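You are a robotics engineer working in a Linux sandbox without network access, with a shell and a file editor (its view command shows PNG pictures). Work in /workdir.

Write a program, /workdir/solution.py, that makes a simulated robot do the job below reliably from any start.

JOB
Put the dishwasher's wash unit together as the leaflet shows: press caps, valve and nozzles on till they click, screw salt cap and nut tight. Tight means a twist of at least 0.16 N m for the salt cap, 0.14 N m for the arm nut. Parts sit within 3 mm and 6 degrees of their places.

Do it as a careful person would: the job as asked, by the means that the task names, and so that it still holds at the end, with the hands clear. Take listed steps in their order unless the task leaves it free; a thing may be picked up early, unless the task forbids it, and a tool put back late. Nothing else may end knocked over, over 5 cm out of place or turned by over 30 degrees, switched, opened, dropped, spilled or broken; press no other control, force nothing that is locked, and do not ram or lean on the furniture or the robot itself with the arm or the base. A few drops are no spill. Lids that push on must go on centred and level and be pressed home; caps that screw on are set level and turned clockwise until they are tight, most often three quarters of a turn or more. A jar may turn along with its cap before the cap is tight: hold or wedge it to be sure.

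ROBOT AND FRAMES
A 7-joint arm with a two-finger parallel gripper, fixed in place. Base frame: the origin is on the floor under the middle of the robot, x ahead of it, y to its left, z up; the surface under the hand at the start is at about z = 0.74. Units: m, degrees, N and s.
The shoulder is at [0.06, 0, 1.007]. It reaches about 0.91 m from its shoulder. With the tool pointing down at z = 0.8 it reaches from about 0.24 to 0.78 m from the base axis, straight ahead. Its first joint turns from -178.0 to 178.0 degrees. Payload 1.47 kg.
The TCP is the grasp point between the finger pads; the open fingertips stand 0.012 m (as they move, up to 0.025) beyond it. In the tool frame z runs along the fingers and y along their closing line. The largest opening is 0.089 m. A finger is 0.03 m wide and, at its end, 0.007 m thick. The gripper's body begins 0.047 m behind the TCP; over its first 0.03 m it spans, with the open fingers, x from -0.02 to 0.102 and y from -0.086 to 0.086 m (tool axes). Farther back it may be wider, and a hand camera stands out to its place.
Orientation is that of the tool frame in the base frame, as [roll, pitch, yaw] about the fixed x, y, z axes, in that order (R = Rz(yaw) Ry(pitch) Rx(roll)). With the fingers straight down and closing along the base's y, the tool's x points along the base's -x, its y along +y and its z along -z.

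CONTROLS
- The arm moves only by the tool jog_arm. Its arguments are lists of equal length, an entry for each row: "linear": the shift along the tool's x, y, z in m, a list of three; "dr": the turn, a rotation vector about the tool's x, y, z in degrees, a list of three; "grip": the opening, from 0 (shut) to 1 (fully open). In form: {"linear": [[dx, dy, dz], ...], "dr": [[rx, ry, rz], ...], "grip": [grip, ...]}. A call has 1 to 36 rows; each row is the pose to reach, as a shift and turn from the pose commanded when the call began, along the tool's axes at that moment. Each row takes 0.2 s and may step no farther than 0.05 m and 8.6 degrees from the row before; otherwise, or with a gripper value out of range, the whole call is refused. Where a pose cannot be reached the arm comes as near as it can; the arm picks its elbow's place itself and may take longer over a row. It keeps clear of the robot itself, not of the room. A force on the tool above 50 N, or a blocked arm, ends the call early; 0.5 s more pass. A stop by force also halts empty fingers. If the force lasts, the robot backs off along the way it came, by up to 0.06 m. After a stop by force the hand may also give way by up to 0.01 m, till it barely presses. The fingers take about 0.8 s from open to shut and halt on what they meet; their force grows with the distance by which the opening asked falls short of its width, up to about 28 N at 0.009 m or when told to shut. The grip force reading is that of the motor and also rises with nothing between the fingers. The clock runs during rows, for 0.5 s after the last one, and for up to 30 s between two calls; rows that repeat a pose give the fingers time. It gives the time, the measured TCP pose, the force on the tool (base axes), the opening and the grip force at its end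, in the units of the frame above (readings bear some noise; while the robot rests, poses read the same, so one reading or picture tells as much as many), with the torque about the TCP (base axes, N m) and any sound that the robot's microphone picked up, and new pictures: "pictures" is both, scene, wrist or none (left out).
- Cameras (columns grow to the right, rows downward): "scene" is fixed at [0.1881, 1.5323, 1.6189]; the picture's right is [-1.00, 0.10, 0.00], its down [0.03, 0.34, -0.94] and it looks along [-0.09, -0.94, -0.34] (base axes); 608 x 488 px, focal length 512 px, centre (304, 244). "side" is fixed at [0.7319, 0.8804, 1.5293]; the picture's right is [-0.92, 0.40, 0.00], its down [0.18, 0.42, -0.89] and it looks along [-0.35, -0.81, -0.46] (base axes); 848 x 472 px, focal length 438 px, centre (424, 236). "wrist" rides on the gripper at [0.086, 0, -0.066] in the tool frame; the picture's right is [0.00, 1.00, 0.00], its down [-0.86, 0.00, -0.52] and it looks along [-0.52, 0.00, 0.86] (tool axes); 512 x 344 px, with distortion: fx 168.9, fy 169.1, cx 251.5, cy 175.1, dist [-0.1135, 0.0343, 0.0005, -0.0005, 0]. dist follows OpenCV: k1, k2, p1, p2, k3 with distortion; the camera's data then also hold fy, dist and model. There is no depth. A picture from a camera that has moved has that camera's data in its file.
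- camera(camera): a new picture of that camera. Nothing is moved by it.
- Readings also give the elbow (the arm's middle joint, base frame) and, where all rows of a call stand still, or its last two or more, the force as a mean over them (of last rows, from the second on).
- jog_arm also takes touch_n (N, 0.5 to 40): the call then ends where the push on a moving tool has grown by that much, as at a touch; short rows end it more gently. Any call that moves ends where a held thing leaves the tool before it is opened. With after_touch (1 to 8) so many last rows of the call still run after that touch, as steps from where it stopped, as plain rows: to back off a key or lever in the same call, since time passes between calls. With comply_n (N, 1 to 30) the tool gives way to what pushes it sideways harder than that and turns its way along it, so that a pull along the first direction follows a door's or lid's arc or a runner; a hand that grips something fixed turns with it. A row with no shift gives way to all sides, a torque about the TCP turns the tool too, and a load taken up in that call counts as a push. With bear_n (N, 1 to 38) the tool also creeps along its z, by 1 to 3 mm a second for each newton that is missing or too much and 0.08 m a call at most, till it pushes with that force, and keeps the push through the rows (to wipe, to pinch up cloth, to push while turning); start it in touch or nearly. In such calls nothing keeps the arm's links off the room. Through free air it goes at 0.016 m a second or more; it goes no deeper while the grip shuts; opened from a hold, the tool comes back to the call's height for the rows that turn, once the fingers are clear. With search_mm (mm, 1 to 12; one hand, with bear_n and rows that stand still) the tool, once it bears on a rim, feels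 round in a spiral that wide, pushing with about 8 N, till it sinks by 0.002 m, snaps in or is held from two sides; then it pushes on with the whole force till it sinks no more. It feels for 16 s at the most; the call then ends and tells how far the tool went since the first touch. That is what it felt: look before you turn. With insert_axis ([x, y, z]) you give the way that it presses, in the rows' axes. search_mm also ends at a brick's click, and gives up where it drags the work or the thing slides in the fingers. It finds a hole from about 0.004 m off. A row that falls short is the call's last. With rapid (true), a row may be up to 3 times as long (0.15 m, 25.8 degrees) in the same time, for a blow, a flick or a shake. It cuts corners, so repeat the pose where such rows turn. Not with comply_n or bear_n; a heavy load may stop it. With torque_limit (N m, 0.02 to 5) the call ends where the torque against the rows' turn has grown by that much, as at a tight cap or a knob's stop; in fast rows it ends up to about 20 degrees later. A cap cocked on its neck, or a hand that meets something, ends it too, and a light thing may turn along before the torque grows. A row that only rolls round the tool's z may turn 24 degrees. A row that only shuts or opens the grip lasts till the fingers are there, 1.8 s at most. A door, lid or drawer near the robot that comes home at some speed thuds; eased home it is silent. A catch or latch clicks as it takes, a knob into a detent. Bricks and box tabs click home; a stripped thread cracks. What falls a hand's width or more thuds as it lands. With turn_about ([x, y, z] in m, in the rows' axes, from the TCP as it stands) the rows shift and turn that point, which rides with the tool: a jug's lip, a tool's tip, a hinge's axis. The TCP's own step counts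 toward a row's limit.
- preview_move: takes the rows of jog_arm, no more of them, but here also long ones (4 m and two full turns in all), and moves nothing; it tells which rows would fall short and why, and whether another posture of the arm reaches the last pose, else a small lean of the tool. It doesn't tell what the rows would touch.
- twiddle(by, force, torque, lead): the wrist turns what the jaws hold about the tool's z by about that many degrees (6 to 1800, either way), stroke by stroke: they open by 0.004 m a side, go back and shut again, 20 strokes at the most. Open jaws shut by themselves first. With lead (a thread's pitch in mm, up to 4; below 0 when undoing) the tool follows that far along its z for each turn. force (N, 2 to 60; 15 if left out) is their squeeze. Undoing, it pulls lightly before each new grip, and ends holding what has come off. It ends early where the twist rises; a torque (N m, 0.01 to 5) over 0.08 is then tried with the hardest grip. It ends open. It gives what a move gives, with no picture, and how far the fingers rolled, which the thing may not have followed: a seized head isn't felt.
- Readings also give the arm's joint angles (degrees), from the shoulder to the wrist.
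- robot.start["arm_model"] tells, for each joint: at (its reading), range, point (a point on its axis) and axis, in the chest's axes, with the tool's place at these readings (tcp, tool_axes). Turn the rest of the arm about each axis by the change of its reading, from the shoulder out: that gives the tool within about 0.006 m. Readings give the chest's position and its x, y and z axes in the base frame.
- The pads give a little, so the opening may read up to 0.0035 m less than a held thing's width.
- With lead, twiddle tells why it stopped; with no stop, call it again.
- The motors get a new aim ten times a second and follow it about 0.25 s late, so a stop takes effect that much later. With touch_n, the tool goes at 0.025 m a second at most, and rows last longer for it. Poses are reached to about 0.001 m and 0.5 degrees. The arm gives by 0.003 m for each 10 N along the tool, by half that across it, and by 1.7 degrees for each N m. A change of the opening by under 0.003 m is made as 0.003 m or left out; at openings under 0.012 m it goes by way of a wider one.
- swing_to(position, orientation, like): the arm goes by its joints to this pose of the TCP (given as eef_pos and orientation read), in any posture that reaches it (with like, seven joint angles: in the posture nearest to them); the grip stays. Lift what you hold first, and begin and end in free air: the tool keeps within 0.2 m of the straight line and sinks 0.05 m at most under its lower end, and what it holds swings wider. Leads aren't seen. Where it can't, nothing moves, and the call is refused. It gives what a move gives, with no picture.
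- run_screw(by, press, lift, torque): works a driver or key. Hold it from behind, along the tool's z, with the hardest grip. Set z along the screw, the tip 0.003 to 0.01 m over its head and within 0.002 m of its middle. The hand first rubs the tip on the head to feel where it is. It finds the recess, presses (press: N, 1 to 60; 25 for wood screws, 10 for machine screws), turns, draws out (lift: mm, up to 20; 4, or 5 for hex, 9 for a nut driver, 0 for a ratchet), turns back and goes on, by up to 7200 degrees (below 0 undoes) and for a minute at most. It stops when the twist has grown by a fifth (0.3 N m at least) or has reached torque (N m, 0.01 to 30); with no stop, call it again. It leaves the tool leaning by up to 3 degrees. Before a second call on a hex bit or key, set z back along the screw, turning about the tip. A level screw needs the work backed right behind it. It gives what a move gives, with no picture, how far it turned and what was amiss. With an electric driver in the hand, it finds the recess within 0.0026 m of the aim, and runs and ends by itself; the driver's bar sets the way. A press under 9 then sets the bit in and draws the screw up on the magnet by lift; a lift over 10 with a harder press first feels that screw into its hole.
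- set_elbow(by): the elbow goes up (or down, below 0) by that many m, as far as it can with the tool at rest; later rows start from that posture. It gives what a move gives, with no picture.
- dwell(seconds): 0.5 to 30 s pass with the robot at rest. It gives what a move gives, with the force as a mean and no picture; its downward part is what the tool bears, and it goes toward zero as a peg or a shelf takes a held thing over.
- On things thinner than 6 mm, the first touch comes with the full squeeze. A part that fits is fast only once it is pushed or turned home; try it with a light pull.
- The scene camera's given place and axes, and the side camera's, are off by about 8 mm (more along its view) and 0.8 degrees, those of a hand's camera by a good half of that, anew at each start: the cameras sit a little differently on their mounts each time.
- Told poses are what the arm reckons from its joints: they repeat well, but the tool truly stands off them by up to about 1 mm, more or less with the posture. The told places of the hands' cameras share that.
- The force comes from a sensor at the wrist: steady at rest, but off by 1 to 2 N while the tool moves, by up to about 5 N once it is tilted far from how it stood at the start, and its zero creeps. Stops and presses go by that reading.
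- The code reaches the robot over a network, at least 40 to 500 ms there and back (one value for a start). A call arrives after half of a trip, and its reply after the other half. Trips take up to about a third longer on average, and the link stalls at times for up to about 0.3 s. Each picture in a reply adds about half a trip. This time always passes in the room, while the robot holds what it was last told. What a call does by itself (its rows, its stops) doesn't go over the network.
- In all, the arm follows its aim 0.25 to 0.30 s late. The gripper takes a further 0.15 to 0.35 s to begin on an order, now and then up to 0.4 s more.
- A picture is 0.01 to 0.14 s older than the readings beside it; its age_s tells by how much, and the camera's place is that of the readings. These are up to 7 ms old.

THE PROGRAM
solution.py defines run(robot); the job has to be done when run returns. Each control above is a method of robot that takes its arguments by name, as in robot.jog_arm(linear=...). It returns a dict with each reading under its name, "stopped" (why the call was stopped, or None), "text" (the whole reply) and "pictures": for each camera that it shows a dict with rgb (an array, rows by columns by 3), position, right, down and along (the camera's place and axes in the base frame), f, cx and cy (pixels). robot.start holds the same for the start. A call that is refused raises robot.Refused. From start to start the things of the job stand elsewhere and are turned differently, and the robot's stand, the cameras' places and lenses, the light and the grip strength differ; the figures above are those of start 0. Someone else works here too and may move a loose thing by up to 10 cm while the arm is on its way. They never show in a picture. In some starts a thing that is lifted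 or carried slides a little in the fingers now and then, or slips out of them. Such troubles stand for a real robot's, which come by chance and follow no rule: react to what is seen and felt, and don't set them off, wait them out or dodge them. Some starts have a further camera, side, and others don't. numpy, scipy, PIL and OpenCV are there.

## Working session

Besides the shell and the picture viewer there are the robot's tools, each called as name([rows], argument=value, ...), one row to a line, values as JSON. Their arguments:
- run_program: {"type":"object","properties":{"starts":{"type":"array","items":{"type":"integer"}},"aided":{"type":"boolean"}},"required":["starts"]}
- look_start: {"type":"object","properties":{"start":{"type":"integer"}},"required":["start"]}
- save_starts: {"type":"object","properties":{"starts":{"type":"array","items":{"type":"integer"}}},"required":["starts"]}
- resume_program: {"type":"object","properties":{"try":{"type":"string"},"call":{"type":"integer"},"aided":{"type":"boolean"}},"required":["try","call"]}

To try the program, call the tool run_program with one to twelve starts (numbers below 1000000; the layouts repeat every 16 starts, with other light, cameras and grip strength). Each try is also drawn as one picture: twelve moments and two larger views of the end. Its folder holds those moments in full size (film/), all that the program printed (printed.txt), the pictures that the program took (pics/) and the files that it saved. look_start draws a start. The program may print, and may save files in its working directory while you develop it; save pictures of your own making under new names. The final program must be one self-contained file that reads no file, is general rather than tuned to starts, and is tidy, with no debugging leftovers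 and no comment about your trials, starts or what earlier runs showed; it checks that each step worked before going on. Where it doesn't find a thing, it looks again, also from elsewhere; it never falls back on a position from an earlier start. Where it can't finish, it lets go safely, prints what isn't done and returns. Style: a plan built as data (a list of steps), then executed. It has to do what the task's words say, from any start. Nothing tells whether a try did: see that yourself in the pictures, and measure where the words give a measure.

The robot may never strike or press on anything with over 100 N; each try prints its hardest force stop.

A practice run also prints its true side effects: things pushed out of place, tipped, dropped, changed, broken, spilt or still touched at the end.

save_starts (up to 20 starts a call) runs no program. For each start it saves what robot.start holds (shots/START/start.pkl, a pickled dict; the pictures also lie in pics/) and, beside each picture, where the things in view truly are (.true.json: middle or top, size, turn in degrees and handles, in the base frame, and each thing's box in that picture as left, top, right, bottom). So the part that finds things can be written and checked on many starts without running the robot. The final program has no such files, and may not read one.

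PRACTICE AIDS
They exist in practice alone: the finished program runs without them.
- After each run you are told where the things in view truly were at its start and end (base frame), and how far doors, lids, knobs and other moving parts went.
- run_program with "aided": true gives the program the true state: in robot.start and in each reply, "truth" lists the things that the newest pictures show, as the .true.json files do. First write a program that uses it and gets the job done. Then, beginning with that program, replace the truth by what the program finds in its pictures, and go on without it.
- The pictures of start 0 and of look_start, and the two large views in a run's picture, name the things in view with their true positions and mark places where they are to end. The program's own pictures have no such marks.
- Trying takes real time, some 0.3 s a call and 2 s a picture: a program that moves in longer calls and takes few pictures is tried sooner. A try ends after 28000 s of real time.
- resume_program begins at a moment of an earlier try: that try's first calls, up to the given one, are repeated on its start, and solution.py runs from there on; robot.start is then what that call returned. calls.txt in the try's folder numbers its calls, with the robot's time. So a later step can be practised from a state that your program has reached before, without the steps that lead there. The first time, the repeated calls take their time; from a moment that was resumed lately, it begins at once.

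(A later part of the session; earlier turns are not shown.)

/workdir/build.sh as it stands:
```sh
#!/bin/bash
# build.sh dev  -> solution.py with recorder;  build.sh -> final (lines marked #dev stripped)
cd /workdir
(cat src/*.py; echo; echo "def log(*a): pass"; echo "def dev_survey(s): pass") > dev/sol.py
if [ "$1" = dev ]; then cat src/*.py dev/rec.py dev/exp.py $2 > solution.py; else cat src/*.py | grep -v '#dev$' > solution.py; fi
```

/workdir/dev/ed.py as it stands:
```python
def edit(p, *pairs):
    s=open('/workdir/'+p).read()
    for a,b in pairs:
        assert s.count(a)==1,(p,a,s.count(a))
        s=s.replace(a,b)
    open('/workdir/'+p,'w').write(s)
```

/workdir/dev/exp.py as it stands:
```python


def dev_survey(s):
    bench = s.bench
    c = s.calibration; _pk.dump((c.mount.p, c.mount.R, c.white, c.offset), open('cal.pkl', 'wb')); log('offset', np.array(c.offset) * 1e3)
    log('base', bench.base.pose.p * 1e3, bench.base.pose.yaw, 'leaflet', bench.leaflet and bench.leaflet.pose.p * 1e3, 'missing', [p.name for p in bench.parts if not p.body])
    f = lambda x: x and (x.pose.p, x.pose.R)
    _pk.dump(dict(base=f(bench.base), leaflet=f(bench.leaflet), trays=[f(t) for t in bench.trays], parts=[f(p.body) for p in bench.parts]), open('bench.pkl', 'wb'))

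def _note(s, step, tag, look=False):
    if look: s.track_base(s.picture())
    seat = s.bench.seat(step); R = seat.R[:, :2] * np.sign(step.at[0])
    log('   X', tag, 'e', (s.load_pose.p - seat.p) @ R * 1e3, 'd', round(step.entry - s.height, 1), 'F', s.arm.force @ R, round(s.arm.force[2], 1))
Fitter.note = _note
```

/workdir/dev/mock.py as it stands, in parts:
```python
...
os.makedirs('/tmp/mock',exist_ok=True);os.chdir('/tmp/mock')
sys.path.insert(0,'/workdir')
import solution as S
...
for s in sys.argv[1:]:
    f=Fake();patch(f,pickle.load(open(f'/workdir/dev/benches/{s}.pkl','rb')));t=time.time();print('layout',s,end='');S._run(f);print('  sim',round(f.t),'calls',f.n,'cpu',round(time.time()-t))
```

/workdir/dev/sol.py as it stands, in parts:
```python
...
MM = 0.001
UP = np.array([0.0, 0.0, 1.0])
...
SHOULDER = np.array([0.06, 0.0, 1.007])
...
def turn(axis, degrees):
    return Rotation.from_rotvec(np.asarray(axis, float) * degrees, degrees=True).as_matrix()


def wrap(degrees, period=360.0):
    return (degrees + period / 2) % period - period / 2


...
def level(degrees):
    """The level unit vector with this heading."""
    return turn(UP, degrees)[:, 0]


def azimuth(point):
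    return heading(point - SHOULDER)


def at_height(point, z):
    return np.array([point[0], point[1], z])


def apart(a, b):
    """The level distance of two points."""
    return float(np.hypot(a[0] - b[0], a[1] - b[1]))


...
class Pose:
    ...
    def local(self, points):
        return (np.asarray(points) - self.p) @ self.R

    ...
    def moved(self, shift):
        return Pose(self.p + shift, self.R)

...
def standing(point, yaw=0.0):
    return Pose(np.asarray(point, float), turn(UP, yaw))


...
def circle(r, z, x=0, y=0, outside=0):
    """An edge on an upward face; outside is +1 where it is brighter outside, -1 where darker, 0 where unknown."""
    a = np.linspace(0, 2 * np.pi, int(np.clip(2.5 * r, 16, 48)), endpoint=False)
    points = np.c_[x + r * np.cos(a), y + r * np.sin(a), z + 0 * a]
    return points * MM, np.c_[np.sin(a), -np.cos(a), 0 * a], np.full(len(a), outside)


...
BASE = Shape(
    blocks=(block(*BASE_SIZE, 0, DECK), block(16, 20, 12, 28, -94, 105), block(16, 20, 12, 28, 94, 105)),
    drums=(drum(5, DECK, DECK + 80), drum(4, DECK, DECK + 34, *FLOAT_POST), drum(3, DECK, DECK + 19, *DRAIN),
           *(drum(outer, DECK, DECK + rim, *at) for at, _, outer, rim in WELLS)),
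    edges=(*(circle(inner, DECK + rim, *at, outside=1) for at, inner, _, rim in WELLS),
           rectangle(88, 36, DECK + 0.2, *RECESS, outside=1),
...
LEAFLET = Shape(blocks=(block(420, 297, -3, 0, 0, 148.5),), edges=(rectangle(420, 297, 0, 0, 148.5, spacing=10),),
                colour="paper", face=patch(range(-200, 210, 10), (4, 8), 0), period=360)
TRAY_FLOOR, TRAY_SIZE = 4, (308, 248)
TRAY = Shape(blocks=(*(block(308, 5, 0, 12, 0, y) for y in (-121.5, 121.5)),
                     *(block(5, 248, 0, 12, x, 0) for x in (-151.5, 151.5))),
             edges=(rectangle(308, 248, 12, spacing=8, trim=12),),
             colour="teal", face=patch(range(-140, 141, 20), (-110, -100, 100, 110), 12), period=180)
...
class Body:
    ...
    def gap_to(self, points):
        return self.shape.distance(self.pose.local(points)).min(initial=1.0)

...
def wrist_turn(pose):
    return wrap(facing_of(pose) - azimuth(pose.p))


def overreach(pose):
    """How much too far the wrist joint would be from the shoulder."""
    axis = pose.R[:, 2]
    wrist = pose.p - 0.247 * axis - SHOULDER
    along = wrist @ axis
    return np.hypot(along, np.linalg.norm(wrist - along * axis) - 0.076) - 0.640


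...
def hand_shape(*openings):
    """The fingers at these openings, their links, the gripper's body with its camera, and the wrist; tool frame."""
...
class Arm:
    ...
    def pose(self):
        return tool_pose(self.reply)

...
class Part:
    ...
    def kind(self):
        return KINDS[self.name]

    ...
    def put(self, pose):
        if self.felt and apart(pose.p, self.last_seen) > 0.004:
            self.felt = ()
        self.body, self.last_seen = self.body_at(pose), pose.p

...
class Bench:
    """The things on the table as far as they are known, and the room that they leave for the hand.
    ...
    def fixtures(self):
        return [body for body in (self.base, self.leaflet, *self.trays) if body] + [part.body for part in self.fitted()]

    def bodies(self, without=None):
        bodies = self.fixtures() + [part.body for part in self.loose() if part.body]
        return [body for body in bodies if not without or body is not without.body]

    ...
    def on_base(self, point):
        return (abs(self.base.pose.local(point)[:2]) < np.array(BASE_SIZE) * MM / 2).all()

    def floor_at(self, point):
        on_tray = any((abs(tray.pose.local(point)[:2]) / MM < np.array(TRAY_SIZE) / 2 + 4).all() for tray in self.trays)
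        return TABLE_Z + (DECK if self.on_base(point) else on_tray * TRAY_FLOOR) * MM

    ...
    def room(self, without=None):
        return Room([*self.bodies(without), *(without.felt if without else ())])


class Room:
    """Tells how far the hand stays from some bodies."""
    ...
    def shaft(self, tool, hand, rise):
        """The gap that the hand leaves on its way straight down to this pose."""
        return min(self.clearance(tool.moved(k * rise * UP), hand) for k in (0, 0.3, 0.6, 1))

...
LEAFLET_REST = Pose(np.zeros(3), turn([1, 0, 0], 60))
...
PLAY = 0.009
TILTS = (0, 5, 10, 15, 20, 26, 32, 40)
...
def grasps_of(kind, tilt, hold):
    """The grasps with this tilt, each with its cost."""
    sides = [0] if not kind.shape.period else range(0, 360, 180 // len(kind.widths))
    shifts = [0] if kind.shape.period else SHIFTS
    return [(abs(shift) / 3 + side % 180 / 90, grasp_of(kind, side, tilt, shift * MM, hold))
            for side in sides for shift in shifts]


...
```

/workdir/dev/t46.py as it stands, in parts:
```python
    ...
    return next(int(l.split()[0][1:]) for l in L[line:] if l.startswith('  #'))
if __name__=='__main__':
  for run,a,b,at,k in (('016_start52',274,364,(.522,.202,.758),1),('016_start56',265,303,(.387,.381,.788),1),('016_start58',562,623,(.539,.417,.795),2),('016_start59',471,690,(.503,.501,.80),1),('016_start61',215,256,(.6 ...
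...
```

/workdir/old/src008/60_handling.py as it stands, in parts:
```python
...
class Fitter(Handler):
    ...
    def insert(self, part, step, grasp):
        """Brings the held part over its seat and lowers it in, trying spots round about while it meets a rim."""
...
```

```bash
cd /workdir && ./build.sh dev && cat > dev/t60.py <<'EOF'
import sys,pickle,glob
sys.path.insert(0,'/workdir/dev')
from sol import *
np.set_printoptions(precision=2,suppress=True,linewidth=200)
def load(n):
    d=pickle.load(open(f'/workdir/dev/benches/{n}.pkl','rb'));B=Bench()
    B.base=Body(BASE,Pose(at_height(d['base'][0],.74),d['base'][1]));B.leaflet=Body(LEAFLET,Pose(*d['leaflet']));B.trays=[Body(TRAY,Pose(*t)) for t in d['trays']]
    for p,x in zip(B.parts,d['parts']):p.put(Pose(*x))
    return B
if __name__=='__main__':
  for n in (0,1,2,3,6,7,8,9,10,11,12,13,14,15):
    B=load(n);b=B.base.pose;az=azimuth(b.p)
    gaps=sorted(p.body.gap_to(Room([q.body for q in B.parts if q is not p]).points) for p in B.parts)
    ontray=[sum((abs(t.pose.local(p.middle)[:2])<np.array(TRAY_SIZE)*MM/2).all() for p in B.parts) for t in B.trays]
    print(n,'base r %.2f az %.0f yaw-az %.0f'%(apart(b.p,SHOULDER),az,wrap(b.yaw-az)),'leaf',(turn(UP,-az)@(B.leaflet.pose.p-b.p))[:2],round(wrap(B.leaflet.pose.yaw-az)),'trays',[((turn(UP,-az)@(t.pose.p-b.p))[:2],round(wrap(t.pose.yaw-az,180))) for t in B.trays],ontray,'gaps',np.array(gaps[:6:2])*1e3,'bl %.0f'%(1e3*B.base.gap_to(B.leaflet.skin)),'bt',[round(1e3*B.base.gap_to(t.skin)) for t in B.trays])
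EOF
python3 dev/t60.py
```

```text
0 base r 0.47 az -18 yaw-az 110 leaf [0.15 0.19] -89 trays [(array([ 0.04, -0.32]), 18), (array([-0.16,  0.27]), 26)] [np.int64(11), np.int64(8)] gaps [20.51 20.9  27.83] bl 46 bt [50, 44]
1 base r 0.56 az 58 yaw-az 174 leaf [ 0.24 -0.05] -93 trays [(array([0.05, 0.34]), -7), (array([-0.12, -0.33]), -13)] [np.int64(8), np.int64(9)] gaps [28.15 30.41 33.41] bl 97 bt [118, 97]
2 base r 0.52 az 43 yaw-az -164 leaf [0.29 0.03] -85 trays [(array([0.02, 0.32]), 15), (array([ 0.05, -0.3 ]), 2)] [np.int64(8), np.int64(12)] gaps [28.   29.18 30.71] bl 137 bt [84, 45]
3 base r 0.53 az 49 yaw-az 67 leaf [ 0.32 -0.01] -115 trays [(array([0.05, 0.32]), -4), (array([ 0.01, -0.31]), -4)] [np.int64(8), np.int64(11)] gaps [21.52 23.99 25.02] bl 192 bt [33, 23]
6 base r 0.57 az 50 yaw-az 152 leaf [0.27 0.02] -84 trays [(array([0.02, 0.31]), 3), (array([-0.04, -0.32]), -5)] [np.int64(8), np.int64(11)] gaps [18.95 26.   27.78] bl 97 bt [35, 48]
7 base r 0.58 az 45 yaw-az -153 leaf [0.26 0.  ] -95 trays [(array([-0.03,  0.31]), 4), (array([-0.03, -0.32]), 0)] [np.int64(8), np.int64(11)] gaps [27.68 27.69 31.1 ] bl 95 bt [41, 50]
8 base r 0.45 az 40 yaw-az 3 leaf [ 0.31 -0.01] -73 trays [(array([0.03, 0.28]), 9), (array([ 0.08, -0.33]), 4)] [np.int64(8), np.int64(10)] gaps [20.49 32.94 33.88] bl 135 bt [28, 114]
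9 base r 0.64 az 50 yaw-az -3 leaf [0.19 0.  ] -93 trays [(array([-0.11, -0.27]), -5), (array([-0.05,  0.39]), 5)] [np.int64(10), np.int64(8)] gaps [18.81 28.54 31.61] bl 45 bt [52, 144]
10 base r 0.56 az 44 yaw-az -14 leaf [0.23 0.08] -78 trays [(array([-0.06,  0.33]), 10), (array([-0.05, -0.31]), 1)] [np.int64(8), np.int64(12)] gaps [15.01 15.89 22.49] bl 78 bt [66, 62]
11 base r 0.57 az 50 yaw-az -12 leaf [0.23 0.11] -97 trays [(array([0.01, 0.28]), -7), (array([-0.04, -0.32]), -5)] [np.int64(8), np.int64(10)] gaps [17.25 27.46 29.65] bl 69 bt [33, 85]
12 base r 0.49 az 39 yaw-az -155 leaf [0.25 0.01] -76 trays [(array([-0.08,  0.33]), 14), (array([-0.01, -0.31]), 5)] [np.int64(8), np.int64(11)] gaps [22.03 24.04 24.74] bl 92 bt [97, 45]
13 base r 0.58 az 47 yaw-az -97 leaf [0.22 0.09] -96 trays [(array([-0.01,  0.34]), 4), (array([-0.03, -0.34]), -2)] [np.int64(8), np.int64(9)] gaps [28.19 33.37 33.93] bl 93 bt [59, 67]
14 base r 0.44 az 44 yaw-az -89 leaf [0.34 0.06] -99 trays [(array([0.08, 0.34]), 20), (array([ 0.07, -0.32]), 0)] [np.int64(8), np.int64(10)] gaps [24.1  29.96 30.12] bl 190 bt [29, 53]Traceback (most recent call last):
  File "/workdir/dev/t60.py", line 12, in <module>
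    B=load(n);b=B.base.pose;az=azimuth(b.p)
  File "/workdir/dev/t60.py", line 8, in load
    for p,x in zip(B.parts,d['parts']):p.put(Pose(*x))
                                             ~~~~^^^^
TypeError: sol.Pose() argument after * must be an iterable, not NoneType
```

```bash
cd /workdir && cat > dev/gen.py <<'EOF'
import sys,pickle
sys.path.insert(0,'/workdir/dev')
from sol import *
def make(seed):
    g=np.random.default_rng(seed);U=g.uniform
    while True:
        B=Bench();az=U(-60,60);R=turn(UP,az)
        b=at_height(SHOULDER+U(.42,.66)*level(az),.74);B.base=Body(BASE,standing(b,U(0,360)))
        lp=b+R@(U(.15,.34),U(-.08,.19),0)
        if apart(lp,SHOULDER)>.87 or apart(lp,SHOULDER)<.64: continue
        B.leaflet=Body(LEAFLET,standing(lp,az-90+U(-25,20))@LEAFLET_REST)
        if B.base.gap_to(B.leaflet.skin)<.02: continue
        B.trays=[Body(TRAY,standing(b+R@(U(-.16,.08),s*U(.27,.39),0),az+U(-15,26))) for s in (1,-1)]
        if any(B.base.gap_to(t.skin)<.02 or B.leaflet.gap_to(t.skin)<.01 or not .4<apart(t.pose.p,SHOULDER)<.72 for t in B.trays): continue
        ok=True
        for i,p in enumerate(B.parts):
            for k in range(400):
                t=B.trays[int(i>=12 or i<1)] if k<200 else B.trays[g.integers(2)]
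                at=t.pose(np.array([U(-150,150),U(-120,120),0])*MM)
                if g.random()<.08: at=at+np.array([U(-.08,.08),U(-.08,.08),0])
                pose=standing(at_height(at,B.floor_at(at)),U(0,360))
                body=Body(p.kind.shape,pose)
                if B.on_base(at) or apart(at,SHOULDER)>.84 or apart(at,SHOULDER)<.27: continue
                if body.gap_to(Room([x.body for x in B.parts if x.body]+[B.base,B.leaflet]).points)<.014: continue
                if body.gap_to(Room(B.trays).points)<.002: continue
                p.put(pose);break
            else: ok=False;break
        if ok: break
    f=lambda x:(x.pose.p,x.pose.R)
    pickle.dump(dict(base=f(B.base),leaflet=f(B.leaflet),trays=[f(t) for t in B.trays],parts=[f(p.body) for p in B.parts]),open(f'/workdir/dev/benches/{seed}.pkl','wb'))
    print(seed,'r %.2f yaw-az %.0f'%(apart(b,SHOULDER),wrap(B.base.pose.yaw-az)),'bl %.0f'%(1e3*B.base.gap_to(B.leaflet.skin)),'rmax %.2f'%max(apart(p.middle,SHOULDER) for p in B.parts))
for s in range(int(sys.argv[1]),int(sys.argv[2])): make(s)
EOF
time python3 dev/gen.py 100 140; mkdir -p /tmp/devsol && cp solution.py /tmp/devsol/solution.py && sed -i "s#^sys.path.insert(0,'/workdir')#sys.path.insert(0,os.environ.get('SOL','/workdir'))#" dev/mock.py && time SOL=/tmp/devsol python3 dev/mock.py 100
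```

```text
100 r 0.56 yaw-az -160 bl 81 rmax 0.82
101 r 0.48 yaw-az 163 bl 157 rmax 0.73
102 r 0.43 yaw-az -106 bl 138 rmax 0.76
103 r 0.47 yaw-az 88 bl 147 rmax 0.63
104 r 0.52 yaw-az -156 bl 141 rmax 0.78
105 r 0.51 yaw-az 90 bl 67 rmax 0.71
106 r 0.43 yaw-az -14 bl 30 rmax 0.68
107 r 0.53 yaw-az 163 bl 105 rmax 0.77
108 r 0.57 yaw-az -0 bl 42 rmax 0.80
109 r 0.47 yaw-az -106 bl 117 rmax 0.70
110 r 0.54 yaw-az -155 bl 79 rmax 0.73
111 r 0.52 yaw-az -166 bl 172 rmax 0.72
112 r 0.55 yaw-az -131 bl 55 rmax 0.70
113 r 0.46 yaw-az 126 bl 164 rmax 0.63
114 r 0.45 yaw-az 129 bl 131 rmax 0.63
115 r 0.45 yaw-az 106 bl 119 rmax 0.68
116 r 0.56 yaw-az 128 bl 94 rmax 0.75
117 r 0.46 yaw-az 172 bl 57 rmax 0.71
118 r 0.44 yaw-az -35 bl 71 rmax 0.61
119 r 0.42 yaw-az -166 bl 173 rmax 0.58
120 r 0.47 yaw-az -140 bl 31 rmax 0.64
121 r 0.49 yaw-az -79 bl 156 rmax 0.64
122 r 0.50 yaw-az 25 bl 63 rmax 0.67
123 r 0.48 yaw-az 46 bl 52 rmax 0.76
124 r 0.46 yaw-az 159 bl 73 rmax 0.76
125 r 0.54 yaw-az 98 bl 73 rmax 0.82
126 r 0.62 yaw-az 26 bl 78 rmax 0.72
127 r 0.47 yaw-az 160 bl 158 rmax 0.75
128 r 0.53 yaw-az 137 bl 59 rmax 0.78
129 r 0.47 yaw-az -92 bl 92 rmax 0.66
130 r 0.44 yaw-az 79 bl 209 rmax 0.74
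131 r 0.51 yaw-az -162 bl 92 rmax 0.73
132 r 0.46 yaw-az -160 bl 30 rmax 0.68
133 r 0.54 yaw-az 73 bl 130 rmax 0.82
134 r 0.54 yaw-az 140 bl 132 rmax 0.75
135 r 0.48 yaw-az -116 bl 101 rmax 0.78
136 r 0.48 yaw-az -98 bl 73 rmax 0.71
137 r 0.54 yaw-az 30 bl 44 rmax 0.84
138 r 0.47 yaw-az 151 bl 94 rmax 0.74
139 r 0.48 yaw-az -79 bl 144 rmax 0.65
layout 100   salt strainer gap 11.8 tilt 20 x -8;   fine filter gap 5.8 tilt 20 x -8;   check valve gap 5.3 tilt 15 x -6;   sump sieve gap 34.2 tilt 10 x -0;   orange nozzle gap 11.1 tilt 10 x -4;
    TROUBLE the spray arm cannot be taken 

    TROUBLE the spray arm cannot be taken 

    TROUBLE the spray arm cannot be taken 

    TROUBLE the spray arm cannot be taken 

    TROUBLE the spray arm cannot be taken 

    TROUBLE the spray arm cannot be taken 
Could not lay the spray arm: the spray arm cannot be taken.
Not done: lay the spray arm; screw the arm nut; press the blue nozzle; press the blue nozzle; press the blue nozzle; press the blue nozzle; press the orange nozzle; press the orange nozzle; align the spray arm; inspect the wash unit.
  sim 1346 calls 636 cpu 69
real	0m19.035s
user	0m17.848s
sys	0m1.356s

real	1m9.309s
user	1m6.028s
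sys	0m3.451s
```

```bash
cd /workdir; (SOL=/tmp/devsol python3 dev/mock.py $(seq 101 120) > /tmp/m1.txt 2>&1 &) ; cat > dev/t61.py <<'EOF'
from t60 import *
import cv2
def draw(B,name='a'):
    im=np.full((700,700,3),255,np.uint8);f=lambda p:(350-(p[...,1]-B.base.pose.p[1])*600,350-(p[...,0]-B.base.pose.p[0])*600)
    for b in B.bodies():
        u,v=f(b.skin)
        for x,y in zip(u,v): cv2.circle(im,(int(x),int(y)),1,(0,0,0) if b in B.fixtures() else (0,0,255),-1)
    u,v=f(SHOULDER);cv2.circle(im,(int(u),int(v)),10,(255,0,0),-1)
    for r in (.4,.6,.7,.8): cv2.circle(im,(int(u),int(v)),int(r*600),(255,150,0),1)
    cv2.imwrite(f'/workdir/pics/{name}.png',im)
if __name__=='__main__': draw(load(int(sys.argv[1])))
EOF
cd dev && python3 t61.py 100
```

```text
(no output)
```

View /workdir/pics/a.png

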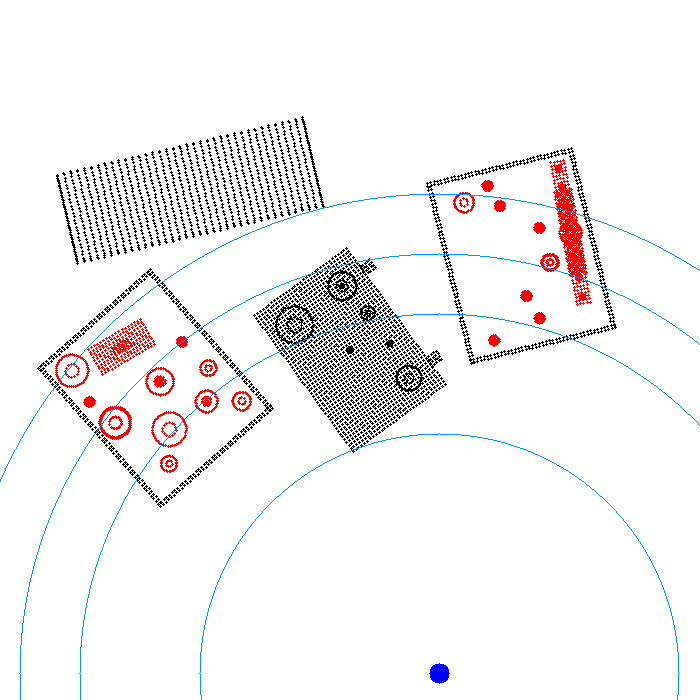

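```bash
cd /workdir/dev && cat > t62.py <<'EOF'
from t61 import *
B=load(100)
for p in B.parts[:12]: p.body=None
part=B.part('spray arm');kind=part.kind;room=B.room(part)
print(part.body.gap_to(room.points), apart(part.middle,SHOULDER), wrap(part.body.pose.yaw-azimuth(part.middle)))
for hold in (11,10,6):
  for tilt in TILTS:
    for c,g in grasps_of(kind,tilt,hold):
        t=part.body.pose@g.tool
        print(hold,tilt,round(wrist_turn(t)),'over %.0f'%(1e3*overreach(t.moved(.025*UP))),'gap %.1f'%(1e3*room.shaft(t,hand_shape(g.width+PLAY),.04)),end=' | ')
    print()
EOF
python3 t62.py; cat /tmp/m1.txt
```

```text
0.010453532983743593 0.7665578316581197 -152.9234986109553
11 0 -153 over 51 gap -1.1 | 11 0 27 over 51 gap -1.1 | 
11 5 -153 over 73 gap -1.1 | 11 5 27 over 31 gap -1.1 | 
11 10 -153 over 95 gap -1.1 | 11 10 27 over 10 gap -0.4 | 
11 15 -153 over 117 gap -1.1 | 11 15 27 over -9 gap -0.1 | 
11 20 -153 over 139 gap -1.1 | 11 20 27 over -27 gap -0.1 | 
11 26 -153 over 166 gap -1.1 | 11 26 27 over -47 gap 0.2 | 
11 32 -153 over 191 gap -1.1 | 11 32 28 over -65 gap 0.2 | 
11 40 -153 over 224 gap -1.1 | 11 40 28 over -85 gap 0.2 | 
10 0 -153 over 52 gap -1.1 | 10 0 27 over 52 gap -1.1 | 
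10 5 -153 over 73 gap -1.1 | 10 5 27 over 31 gap -0.7 | 
10 10 -153 over 95 gap -1.1 | 10 10 27 over 10 gap -0.3 | 
10 15 -153 over 117 gap -1.1 | 10 15 27 over -9 gap -0.1 | 
10 20 -153 over 139 gap -1.1 | 10 20 27 over -27 gap 0.2 | 
10 26 -153 over 166 gap -1.1 | 10 26 27 over -47 gap 0.2 | 
10 32 -153 over 191 gap -1.1 | 10 32 28 over -65 gap 0.2 | 
10 40 -153 over 225 gap -1.1 | 10 40 28 over -85 gap 0.2 | 
6 0 -153 over 52 gap 0.9 | 6 0 27 over 52 gap 0.9 | 
6 5 -153 over 73 gap 1.1 | 6 5 27 over 31 gap 1.3 | 
6 10 -153 over 95 gap 1.2 | 6 10 27 over 10 gap 1.6 | 
6 15 -153 over 118 gap 1.3 | 6 15 27 over -9 gap 1.9 | 
6 20 -153 over 140 gap 1.3 | 6 20 27 over -27 gap 2.1 | 
6 26 -153 over 166 gap 1.1 | 6 26 27 over -47 gap 2.2 | 
6 32 -153 over 192 gap 0.8 | 6 32 28 over -65 gap 2.0 | 
6 40 -153 over 225 gap 1.1 | 6 40 28 over -85 gap 1.4 | 
```

```bash
cd /workdir/dev && cat > t63.py <<'EOF'
from t60 import *
for n in (0,1,2,3,6,7,8,9,10,11,12,13,14):
    B=load(n);out=[]
    for name in ('spray arm','sump sieve'):
        p=B.part(name);t=min(B.trays,key=lambda t:apart(t.pose.p,p.middle))
        out.append('%s r %.2f yaw-az %4.0f tray %s %4.0f rim %.0f'%(name,apart(p.middle,SHOULDER),wrap(p.body.pose.yaw-azimuth(p.middle),180),np.round(t.pose.local(p.middle)[:2]*1e3),wrap(p.body.pose.yaw-t.pose.yaw,180),1e3*p.body.gap_to(t.skin)))
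    rs=sorted((round(apart(p.middle,SHOULDER),2),p.name) for p in B.parts)[-3:]
    rim=sorted(round(1e3*p.body.gap_to(Room(B.trays).points)) for p in B.parts)[:4]
    print(n,*out,rs,rim,sep=' | ')
EOF
python3 t63.py; cat /tmp/m1.txt
```

```text
0 | spray arm r 0.55 yaw-az   45 tray [ 0. 79.]   -0 rim 22 | sump sieve r 0.52 yaw-az   73 tray [101.  46.]  -90 rim 23 | [(0.68, 'bearing ring'), (0.73, 'salt cap'), (0.8, 'salt strainer')] | [17, 17, 21, 22]
1 | spray arm r 0.52 yaw-az   16 tray [ 0. 79.]    0 rim 22 | sump sieve r 0.80 yaw-az   57 tray [100.  43.]  -89 rim 25 | [(0.74, 'drain rotor'), (0.76, 'salt strainer'), (0.8, 'sump sieve')] | [10, 14, 17, 21]
2 | spray arm r 0.60 yaw-az   24 tray [ 0. 80.]    0 rim 21 | sump sieve r 0.74 yaw-az   72 tray [101.  46.]   90 rim 23 | [(0.72, 'salt strainer'), (0.74, 'sump sieve'), (0.76, 'salt cap')] | [18, 19, 21, 21]
3 | spray arm r 0.59 yaw-az   19 tray [-0. 81.]    0 rim 20 | sump sieve r 0.77 yaw-az   58 tray [101.  45.]   89 rim 23 | [(0.74, 'salt cap'), (0.77, 'sump sieve'), (0.81, 'salt strainer')] | [18, 19, 20, 21]
6 | spray arm r 0.58 yaw-az   19 tray [ 0. 79.]    0 rim 22 | sump sieve r 0.78 yaw-az   65 tray [101.  48.]   90 rim 21 | [(0.71, 'salt strainer'), (0.78, 'sump sieve'), (0.83, 'salt cap')] | [17, 21, 21, 22]
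7 | spray arm r 0.60 yaw-az   24 tray [-1. 79.]    0 rim 22 | sump sieve r 0.74 yaw-az   65 tray [102.  47.]   90 rim 22 | [(0.74, 'sump sieve'), (0.76, 'salt cap'), (0.84, 'salt strainer')] | [17, 18, 21, 22]
8 | spray arm r 0.58 yaw-az   30 tray [-1. 80.]    0 rim 21 | sump sieve r 0.68 yaw-az   68 tray [101.  47.]   90 rim 22 | [(0.71, 'salt strainer'), (0.75, 'salt cap'), (0.79, 'feed tower')] | [11, 17, 17, 18]
9 | spray arm r 0.57 yaw-az   14 tray [ 0. 79.]    0 rim 22 | sump sieve r 0.82 yaw-az   62 tray [100.  43.]  -90 rim 25 | [(0.74, 'drain rotor'), (0.74, 'float cap'), (0.82, 'sump sieve')] | [1, 2, 18, 20]
10 | spray arm r 0.56 yaw-az   26 tray [-1. 79.]    0 rim 22 | sump sieve r 0.70 yaw-az   66 tray [100.  47.]  -90 rim 22 | [(0.66, 'bearing ring'), (0.7, 'salt cap'), (0.7, 'sump sieve')] | [16, 21, 22, 22]
11 | spray arm r 0.58 yaw-az   19 tray [ 1. 80.]    0 rim 21 | sump sieve r 0.76 yaw-az   59 tray [100.  43.]  -90 rim 25 | [(0.74, 'salt cap'), (0.76, 'sump sieve'), (0.8, 'salt strainer')] | [15, 18, 19, 21]
12 | spray arm r 0.53 yaw-az   31 tray [ 1. 81.]    0 rim 20 | sump sieve r 0.64 yaw-az   65 tray [100.  44.]   90 rim 25 | [(0.67, 'salt strainer'), (0.69, 'feed tower'), (0.8, 'salt cap')] | [10, 18, 20, 21]
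13 | spray arm r 0.60 yaw-az   24 tray [-0. 80.]    0 rim 21 | sump sieve r 0.76 yaw-az   63 tray [100.  46.]  -90 rim 23 | [(0.73, 'feed tower'), (0.76, 'sump sieve'), (0.83, 'salt cap')] | [8, 16, 17, 21]
14 | spray arm r 0.56 yaw-az   26 tray [ 0. 80.]    0 rim 21 | sump sieve r 0.72 yaw-az   75 tray [101.  47.]  -90 rim 22 | [(0.68, 'salt strainer'), (0.72, 'sump sieve'), (0.81, 'salt cap')] | [8, 17, 21, 21]
```

```bash
cd /workdir && pkill -f mock.py; python3 - <<'EOF'
import sys
sys.path.insert(0,'dev')
from ed import edit
edit('dev/gen.py',
("                pose=standing(at_height(at,B.floor_at(at)),U(0,360))\n",
"""                pose=standing(at_height(at,B.floor_at(at)),U(0,360))
                if p.name=='spray arm' and k==0: pose=B.trays[1].pose@standing((0,.079,.004))
                if p.name=='sump sieve' and k==0: pose=B.trays[0].pose@standing((.101,.045,.004),90)
"""),
("for i,p in enumerate(B.parts):","for i,p in sorted(enumerate(B.parts),key=lambda e:not e[1].kind.shape.period):"),
("az+U(-15,26))","az+U(-15,26)+180*(s<0)*0)"),
("if body.gap_to(Room(B.trays).points)<.002","if body.gap_to(Room(B.trays).points)<(.002 if g.random()<.1 else .012)"),
("U(.42,.66)","max(U(.42,.66),U(.42,.66))"))
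EOF
python3 dev/gen.py 100 140 > /tmp/gen.txt; cd /workdir; (SOL=/tmp/devsol python3 -u dev/mock.py $(seq 100 119) > /tmp/m1.txt 2>&1 &) ; (SOL=/tmp/devsol python3 -u dev/mock.py $(seq 120 139) > /tmp/m2.txt 2>&1 &) ; sleep 540; cat /tmp/gen.txt | tr '\n' ';'; echo; cut -c1-400 /tmp/m1.txt /tmp/m2.txt
```

```text
100 r 0.61 yaw-az 104 bl 103 rmax 0.75;101 r 0.63 yaw-az -163 bl 31 rmax 0.78;102 r 0.49 yaw-az 26 bl 51 rmax 0.71;103 r 0.47 yaw-az -28 bl 156 rmax 0.76;104 r 0.59 yaw-az 5 bl 91 rmax 0.82;105 r 0.57 yaw-az 57 bl 81 rmax 0.75;106 r 0.55 yaw-az -162 bl 131 rmax 0.78;107 r 0.65 yaw-az 148 bl 22 rmax 0.79;108 r 0.57 yaw-az 84 bl 97 rmax 0.81;109 r 0.57 yaw-az 46 bl 129 rmax 0.82;110 r 0.53 yaw-az 165 bl 33 rmax 0.78;111 r 0.54 yaw-az -82 bl 162 rmax 0.79;112 r 0.50 yaw-az 49 bl 150 rmax 0.73;113 r 0.63 yaw-az -52 bl 42 rmax 0.83;114 r 0.54 yaw-az 27 bl 46 rmax 0.71;115 r 0.50 yaw-az 76 bl 84 rmax 0.66;116 r 0.57 yaw-az -9 bl 127 rmax 0.81;117 r 0.58 yaw-az 179 bl 29 rmax 0.78;118 r 0.64 yaw-az -65 bl 36 rmax 0.81;119 r 0.44 yaw-az -127 bl 145 rmax 0.72;120 r 0.48 yaw-az -167 bl 101 rmax 0.67;121 r 0.51 yaw-az 17 bl 175 rmax 0.71;122 r 0.51 yaw-az 36 bl 144 rmax 0.64;123 r 0.60 yaw-az 8 bl 36 rmax 0.77;124 r 0.64 yaw-az 57 bl 54 rmax 0.77;125 r 0.44 yaw-az -170 bl 72 rmax 0.72;126 r 0.49 yaw-az -61 bl 55 rmax 0.78;127 r 0.61 yaw-az -141 bl 60 rmax 0.73;128 r 0.56 yaw-az -172 bl 106 rmax 0.69;129 r 0.64 yaw-az -92 bl 85 rmax 0.78;130 r 0.49 yaw-az 152 bl 103 rmax 0.69;131 r 0.55 yaw-az -82 bl 156 rmax 0.82;132 r 0.60 yaw-az 168 bl 50 rmax 0.81;133 r 0.54 yaw-az 150 bl 87 rmax 0.79;134 r 0.56 yaw-az 147 bl 146 rmax 0.71;135 r 0.53 yaw-az 118 bl 104 rmax 0.81;136 r 0.45 yaw-az 179 bl 148 rmax 0.60;137 r 0.52 yaw-az -178 bl 97 rmax 0.78;138 r 0.46 yaw-az -142 bl 53 rmax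 0.64;139 r 0.52 yaw-az -111 bl 74 rmax 0.80;
layout 100   fine filter gap 23.8 tilt 10 x -4;   blue nozzle gap 15.3 tilt 0 x 5;   blue nozzle gap 5.5 tilt 0 x 5;The wash unit is put together.
  sim 832 calls 351 cpu 16
layout 101   salt strainer gap 5.2 tilt 5 x -2;   drain rotor gap 18.8 tilt 10 x -4;   drain cover gap 15.5 tilt 10 x -4;   fine filter gap 13.1 tilt 0 x 5;   sump sieve gap 6.6 tilt 20 x 0;   coarse filter gap 26.0 tilt 0 x 5;
    TROUBLE there is no room to fit the coarse filter 
   coarse filter gap 33.5 tilt 0 x 5;
    TROUBLE there is no room to fit the coarse filter 
   coarse filter gap 33.5 tilt 0 x 5;
    TROUBLE there is no room to fit the coarse filter 
   coarse filter gap 33.5 tilt 0 x 5;
    TROUBLE there is no room to fit the coarse filter 
   coarse filter gap 33.5 tilt 0 x 5;
    TROUBLE there is no room to fit the coarse filter 
   coarse filter gap 33.5 tilt 0 x 5;
    TROUBLE there is no room to fit the coarse filter 
Could not lay the coarse filter: there is no room to fit the coarse filter.
   feed tower gap 21.2 tilt 15 x -6;   bearing ring gap 19.0 tilt 0 x -9;   blue nozzle gap 11.9 tilt 15 x -6;   blue nozzle gap 8.0 tilt 0 x -9;   UNREACH press the blue nozzle 0.007282416600849828 14.986467780359078
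   UNREACH press the blue nozzle 0.007282416600849828 14.986467780359078
   UNREACH press the blue nozzle 0.007282416600849828 14.986467780359078
   UNREACH press the blue nozzle 0.008565014957233053 15.0
   UNREACH press the blue nozzle 0.008565014957233053 15.0
   UNREACH press the blue nozzle 0.00824238805393751 15.0
   UNREACH press the blue nozzle 0.007922981158461129 15.0
   UNREACH press the blue nozzle 0.00760679903523509 15.0
   UNREACH press the blue nozzle 0.006795813946949281 15.0
   orange nozzle gap 50.0 tilt 10 x -4;   orange nozzle gap 2.5 tilt 0 x 9;Not done: lay the coarse filter.
  sim 1109 calls 473 cpu 21
layout 102The wash unit is put together.
  sim 827 calls 352 cpu 14
layout 103   float gap 1.9 tilt 0 x 9;   arm nut gap 23.5 tilt 15 x -6;The wash unit is put together.
  sim 844 calls 359 cpu 16
layout 104   float cap gap 7.9 tilt 26 x -11;   sump sieve gap 30.9 tilt 10 x 0;The wash unit is put together.
  sim 857 calls 368 cpu 17
layout 105   orange nozzle gap 11.4 tilt 10 x -4;The wash unit is put together.
  sim 837 calls 361 cpu 14
layout 106   coarse filter gap 50.0 tilt 15 x -6;The wash unit is put together.
  sim 823 calls 351 cpu 14
layout 107   drain rotor gap 16.4 tilt 0 x 5;   float cap gap 7.6 tilt 15 x -6;   drain cover gap 6.8 tilt 5 x -2;   drain cover gap 17.4 tilt 0 x 5;   fine filter gap 5.6 tilt 10 x -4;   sump sieve gap 10.4 tilt 20 x 0;   coarse filter gap 35.3 tilt 15 x -6;   bearing ring gap 33.9 tilt 10 x -4;   arm nut gap 6.2 tilt 20 x -8;   blue nozzle gap 16.4 tilt 5 x -2;   UNREACH press the blue nozzle 0.
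   UNREACH press the blue nozzle 0.007883893683375498 -14.758822691983966
   UNREACH press the blue nozzle 0.007883893683375498 -14.758822691983966
   UNREACH press the blue nozzle 0.00929810202504433 -14.779654187193245
   UNREACH press the blue nozzle 0.00929810202504433 -14.779654187193245
   UNREACH press the blue nozzle 0.008990196017209517 -14.779654187193245
   UNREACH press the blue nozzle 0.008685520359172583 -14.779654187193245
   UNREACH press the blue nozzle 0.008384079604663364 -14.779654187193245
   UNREACH press the blue nozzle 0.008085878267487412 -14.779654187193245
   UNREACH press the blue nozzle 0.00727915042090288 -14.779654187193273
   UNREACH press the blue nozzle 0.006477220672303385 -14.779654187193273
   blue nozzle gap 6.1 tilt 15 x -6;   orange nozzle gap 50.0 tilt 15 x -6;The wash unit is put together.
  sim 956 calls 405 cpu 20
layout 108   float gap 8.3 tilt 20 x -8;   float cap gap 9.5 tilt 5 x -2;   check valve gap 7.9 tilt 10 x -4;   sump sieve gap 33.4 tilt 26 x 0;   coarse filter gap 26.6 tilt 26 x -11;   arm nut gap 24.8 tilt 5 x -2;The wash unit is put together.
  sim 922 calls 398 cpu 24
layout 109   arm nut gap 26.0 tilt 15 x -6;   blue nozzle gap 6.8 tilt 0 x 9;   orange nozzle gap 7.8 tilt 26 x -11;The wash unit is put together.
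  sim 855 calls 368 cpu 16
layout 110   blue nozzle gap 15.6 tilt 10 x -4;   orange nozzle gap 13.2 tilt 15 x -6;The wash unit is put together.
  sim 846 calls 360 cpu 15
layout 111   float gap 13.5 tilt 0 x 5;   drain cover gap 20.6 tilt 0 x 5;   sump sieve gap 24.3 tilt 26 x 0;   bearing ring gap 50.0 tilt 5 x -2;The wash unit is put together.
  sim 851 calls 364 cpu 19
layout 112   float cap gap 2.8 tilt 0 x 9;   blue nozzle gap 6.8 tilt 5 x -2;   orange nozzle gap 6.2 tilt 0 x 5;The wash unit is put together.
  sim 844 calls 361 cpu 18
layout 113   salt strainer gap 6.8 tilt 5 x -2;   float gap 7.0 tilt 10 x -4;   drain rotor gap 9.9 tilt 10 x -4;   salt cap gap 13.1 tilt 5 x -2;   fine filter gap 8.4 tilt 0 x 5;   sump sieve gap 31.5 tilt 32 x 0;   arm nut gap 12.5 tilt 20 x -8;   blue nozzle gap 26.3 tilt 26 x -11;   blue nozzle gap 15.4 tilt 26 x -11;   orange nozzle gap 6.7 tilt 0 x 5;   orange nozzle gap 12.6 tilt 0 x 5;The
  sim 952 calls 421 cpu 20
layout 114The wash unit is put together.
  sim 829 calls 352 cpu 14
layout 115The wash unit is put together.
  sim 808 calls 343 cpu 16
layout 116   float gap 7.0 tilt 10 x -4;   salt cap gap 13.6 tilt 10 x -4;   sump sieve gap 33.4 tilt 26 x 0;The wash unit is put together.
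  sim 877 calls 376 cpu 16
layout 117   salt cap gap 6.1 tilt 20 x -8;   float cap gap 4.8 tilt 0 x -5;   orange nozzle gap 12.1 tilt 5 x -2;The wash unit is put together.
  sim 878 calls 369 cpu 17
layout 118   salt strainer gap 5.7 tilt 10 x -4;   float gap 4.6 tilt 0 x -5;   drain rotor gap 20.0 tilt 5 x -2;   salt cap gap 13.7 tilt 5 x -2;
    TROUBLE there is no room to fit the salt cap 
   salt cap gap 16.0 tilt 5 x -2;
    TROUBLE there is no room to fit the salt cap 
   salt cap gap 16.0 tilt 5 x -2;
    TROUBLE there is no room to fit the salt cap 
   salt cap gap 16.0 tilt 5 x -2;
    TROUBLE there is no room to fit the salt cap 
   salt cap gap 16.0 tilt 5 x -2;
    TROUBLE there is no room to fit the salt cap 
   salt cap gap 16.0 tilt 5 x -2;
    TROUBLE there is no room to fit the salt cap 
Could not screw the salt cap: there is no room to fit the salt cap.
   float cap gap 5.2 tilt 0 x 9;   check valve gap 8.5 tilt 0 x 5;   sump sieve gap 34.8 tilt 20 x 0;   arm nut gap 19.9 tilt 10 x -4;   blue nozzle gap 14.7 tilt 15 x -6;   blue nozzle gap 10.1 tilt 26 x -11;   orange nozzle gap 50.0 tilt 0 x 5;Not done: screw the salt cap.
  sim 1085 calls 466 cpu 25
layout 119   float cap gap 5.2 tilt 0 x 5;   sump sieve gap 26.8 tilt 5 x -2;   bearing ring gap 5.0 tilt 5 x 7;The wash unit is put together.
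  sim 837 calls 363 cpu 20
layout 120The wash unit is put together.
  sim 832 calls 352 cpu 13
layout 121   spray arm gap 0.9 tilt 0 x 0;The wash unit is put together.
  sim 822 calls 352 cpu 12
layout 122   check valve gap 5.9 tilt 0 x 5;The wash unit is put together.
  sim 833 calls 352 cpu 15
layout 123   spray arm gap 3.3 tilt 0 x 0;   blue nozzle gap 7.9 tilt 15 x -6;   blue nozzle gap 12.3 tilt 10 x -4;   orange nozzle gap 22.0 tilt 0 x -9;The wash unit is put together.
  sim 853 calls 370 cpu 17
layout 124   fine filter gap 16.7 tilt 10 x -4;   sump sieve gap 28.2 tilt 5 x -2;   arm nut gap 6.7 tilt 15 x -6;   orange nozzle gap 47.1 tilt 0 x 5;The wash unit is put together.
  sim 833 calls 360 cpu 16
layout 125   arm nut gap 23.5 tilt 0 x 5;The wash unit is put together.
  sim 834 calls 351 cpu 13
layout 126   float cap gap 6.0 tilt 10 x 1;   fine filter gap 8.2 tilt 5 x -2;   check valve gap 7.2 tilt 5 x -2;   sump sieve gap 34.8 tilt 20 x 0;   feed tower gap 13.5 tilt 5 x -2;   spray arm gap 2.7 tilt 0 x 0;   blue nozzle gap 1.0 tilt 0 x 9;The wash unit is put together.
  sim 885 calls 385 cpu 21
layout 127   drain rotor gap 10.5 tilt 5 x -2;   drain cover gap 23.0 tilt 5 x -2;   arm nut gap 8.5 tilt 5 x -2;   orange nozzle gap 10.3 tilt 0 x 5;The wash unit is put together.
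  sim 833 calls 352 cpu 14
layout 128   float cap gap 2.1 tilt 0 x 0;   spray arm gap 1.0 tilt 0 x 0;The wash unit is put together.
  sim 835 calls 352 cpu 16
layout 129   salt cap gap 7.5 tilt 15 x -6;   float cap gap 5.6 tilt 0 x 5;   sump sieve gap 34.0 tilt 15 x 0;   coarse filter gap 32.1 tilt 20 x -8;   bearing ring gap 4.4 tilt 15 x -6;   arm nut gap 5.9 tilt 15 x -6;   blue nozzle gap 16.9 tilt 0 x -9;   blue nozzle gap 12.9 tilt 10 x -4;   orange nozzle gap 6.7 tilt 10 x -4;The wash unit is put together.
  sim 930 calls 406 cpu 23
layout 130The wash unit is put together.
  sim 841 calls 352 cpu 13
layout 131   salt strainer gap 15.1 tilt 10 x -4;   float gap 7.3 tilt 15 x -6;   float cap gap 10.7 tilt 0 x 5;   fine filter gap 12.9 tilt 20 x -8;   sump sieve gap 25.0 tilt 26 x 0;   coarse filter gap 50.0 tilt 10 x -4;   bearing ring gap 7.1 tilt 10 x -4;   blue nozzle gap 14.2 tilt 0 x 5;   orange nozzle gap 50.0 tilt 5 x -2;The wash unit is put together.
  sim 939 calls 406 cpu 24
layout 132   fine filter gap 31.3 tilt 26 x -10;   sump sieve gap 33.4 tilt 10 x 0;   orange nozzle gap 20.7 tilt 0 x -9;   UNREACH press the orange nozzle 0.007715259251213302 0.008907019862078869
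   UNREACH press the orange nozzle 0.007715259251213302 0.008907019862078869
   UNREACH press the orange nozzle 0.007715259251213302 0.008907019862078869
   UNREACH press the orange nozzle 0.008967838429630337 -5.684341886080802e-14
   UNREACH press the orange nozzle 0.008967838429630337 -5.684341886080802e-14
   UNREACH press the orange nozzle 0.008645411884970144 -5.684341886080802e-14
   UNREACH press the orange nozzle 0.008326203544803845 -5.684341886080802e-14
   UNREACH press the orange nozzle 0.008010218164971716 -5.684341886080802e-14
   UNREACH press the orange nozzle 0.007199142528181879 -2.842170943040401e-14
   UNREACH press the orange nozzle 0.006392385433794279 -5.684341886080802e-14
The wash unit is put together.
  sim 868 calls 369 cpu 16
layout 133   float gap 10.4 tilt 10 x -4;   float cap gap 1.2 tilt 0 x 9;   sump sieve gap 34.8 tilt 20 x 0;   bearing ring gap 13.4 tilt 15 x -6;   blue nozzle gap 7.5 tilt 10 x -4;   orange nozzle gap 9.3 tilt 15 x -6;The wash unit is put together.
  sim 923 calls 394 cpu 22
layout 134   orange nozzle gap 5.2 tilt 0 x 5;The wash unit is put together.
  sim 850 calls 353 cpu 13
layout 135   salt strainer gap 12.4 tilt 15 x -6;   salt cap gap 5.6 tilt 10 x -4;   fine filter gap 5.5 tilt 10 x -4;   check valve gap 9.0 tilt 10 x -4;   sump sieve gap 10.4 tilt 26 x 0;   coarse filter gap 48.2 tilt 0 x -5;   orange nozzle gap 22.8 tilt 26 x -11;The wash unit is put together.
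  sim 932 calls 398 cpu 26
layout 136   spray arm gap 2.3 tilt 0 x 0;The wash unit is put together.
  sim 812 calls 342 cpu 12
layout 137   salt strainer gap 5.8 tilt 10 x -4;   float gap 9.6 tilt 5 x -2;   blue nozzle gap 17.6 tilt 10 x -4;   orange nozzle gap 27.9 tilt 15 x -6;The wash unit is put together.
  sim 894 calls 386 cpu 18
layout 138   spray arm gap 1.9 tilt 0 x 0;The wash unit is put together.
  sim 836 calls 352 cpu 14
layout 139   salt strainer gap 12.2 tilt 0 x 5;   float gap 1.3 tilt 15 x -6;   blue nozzle gap 50.0 tilt 0 x 9;   orange nozzle gap 18.4 tilt 20 x -8;The wash unit is put together.
  sim 880 calls 373 cpu 25
```

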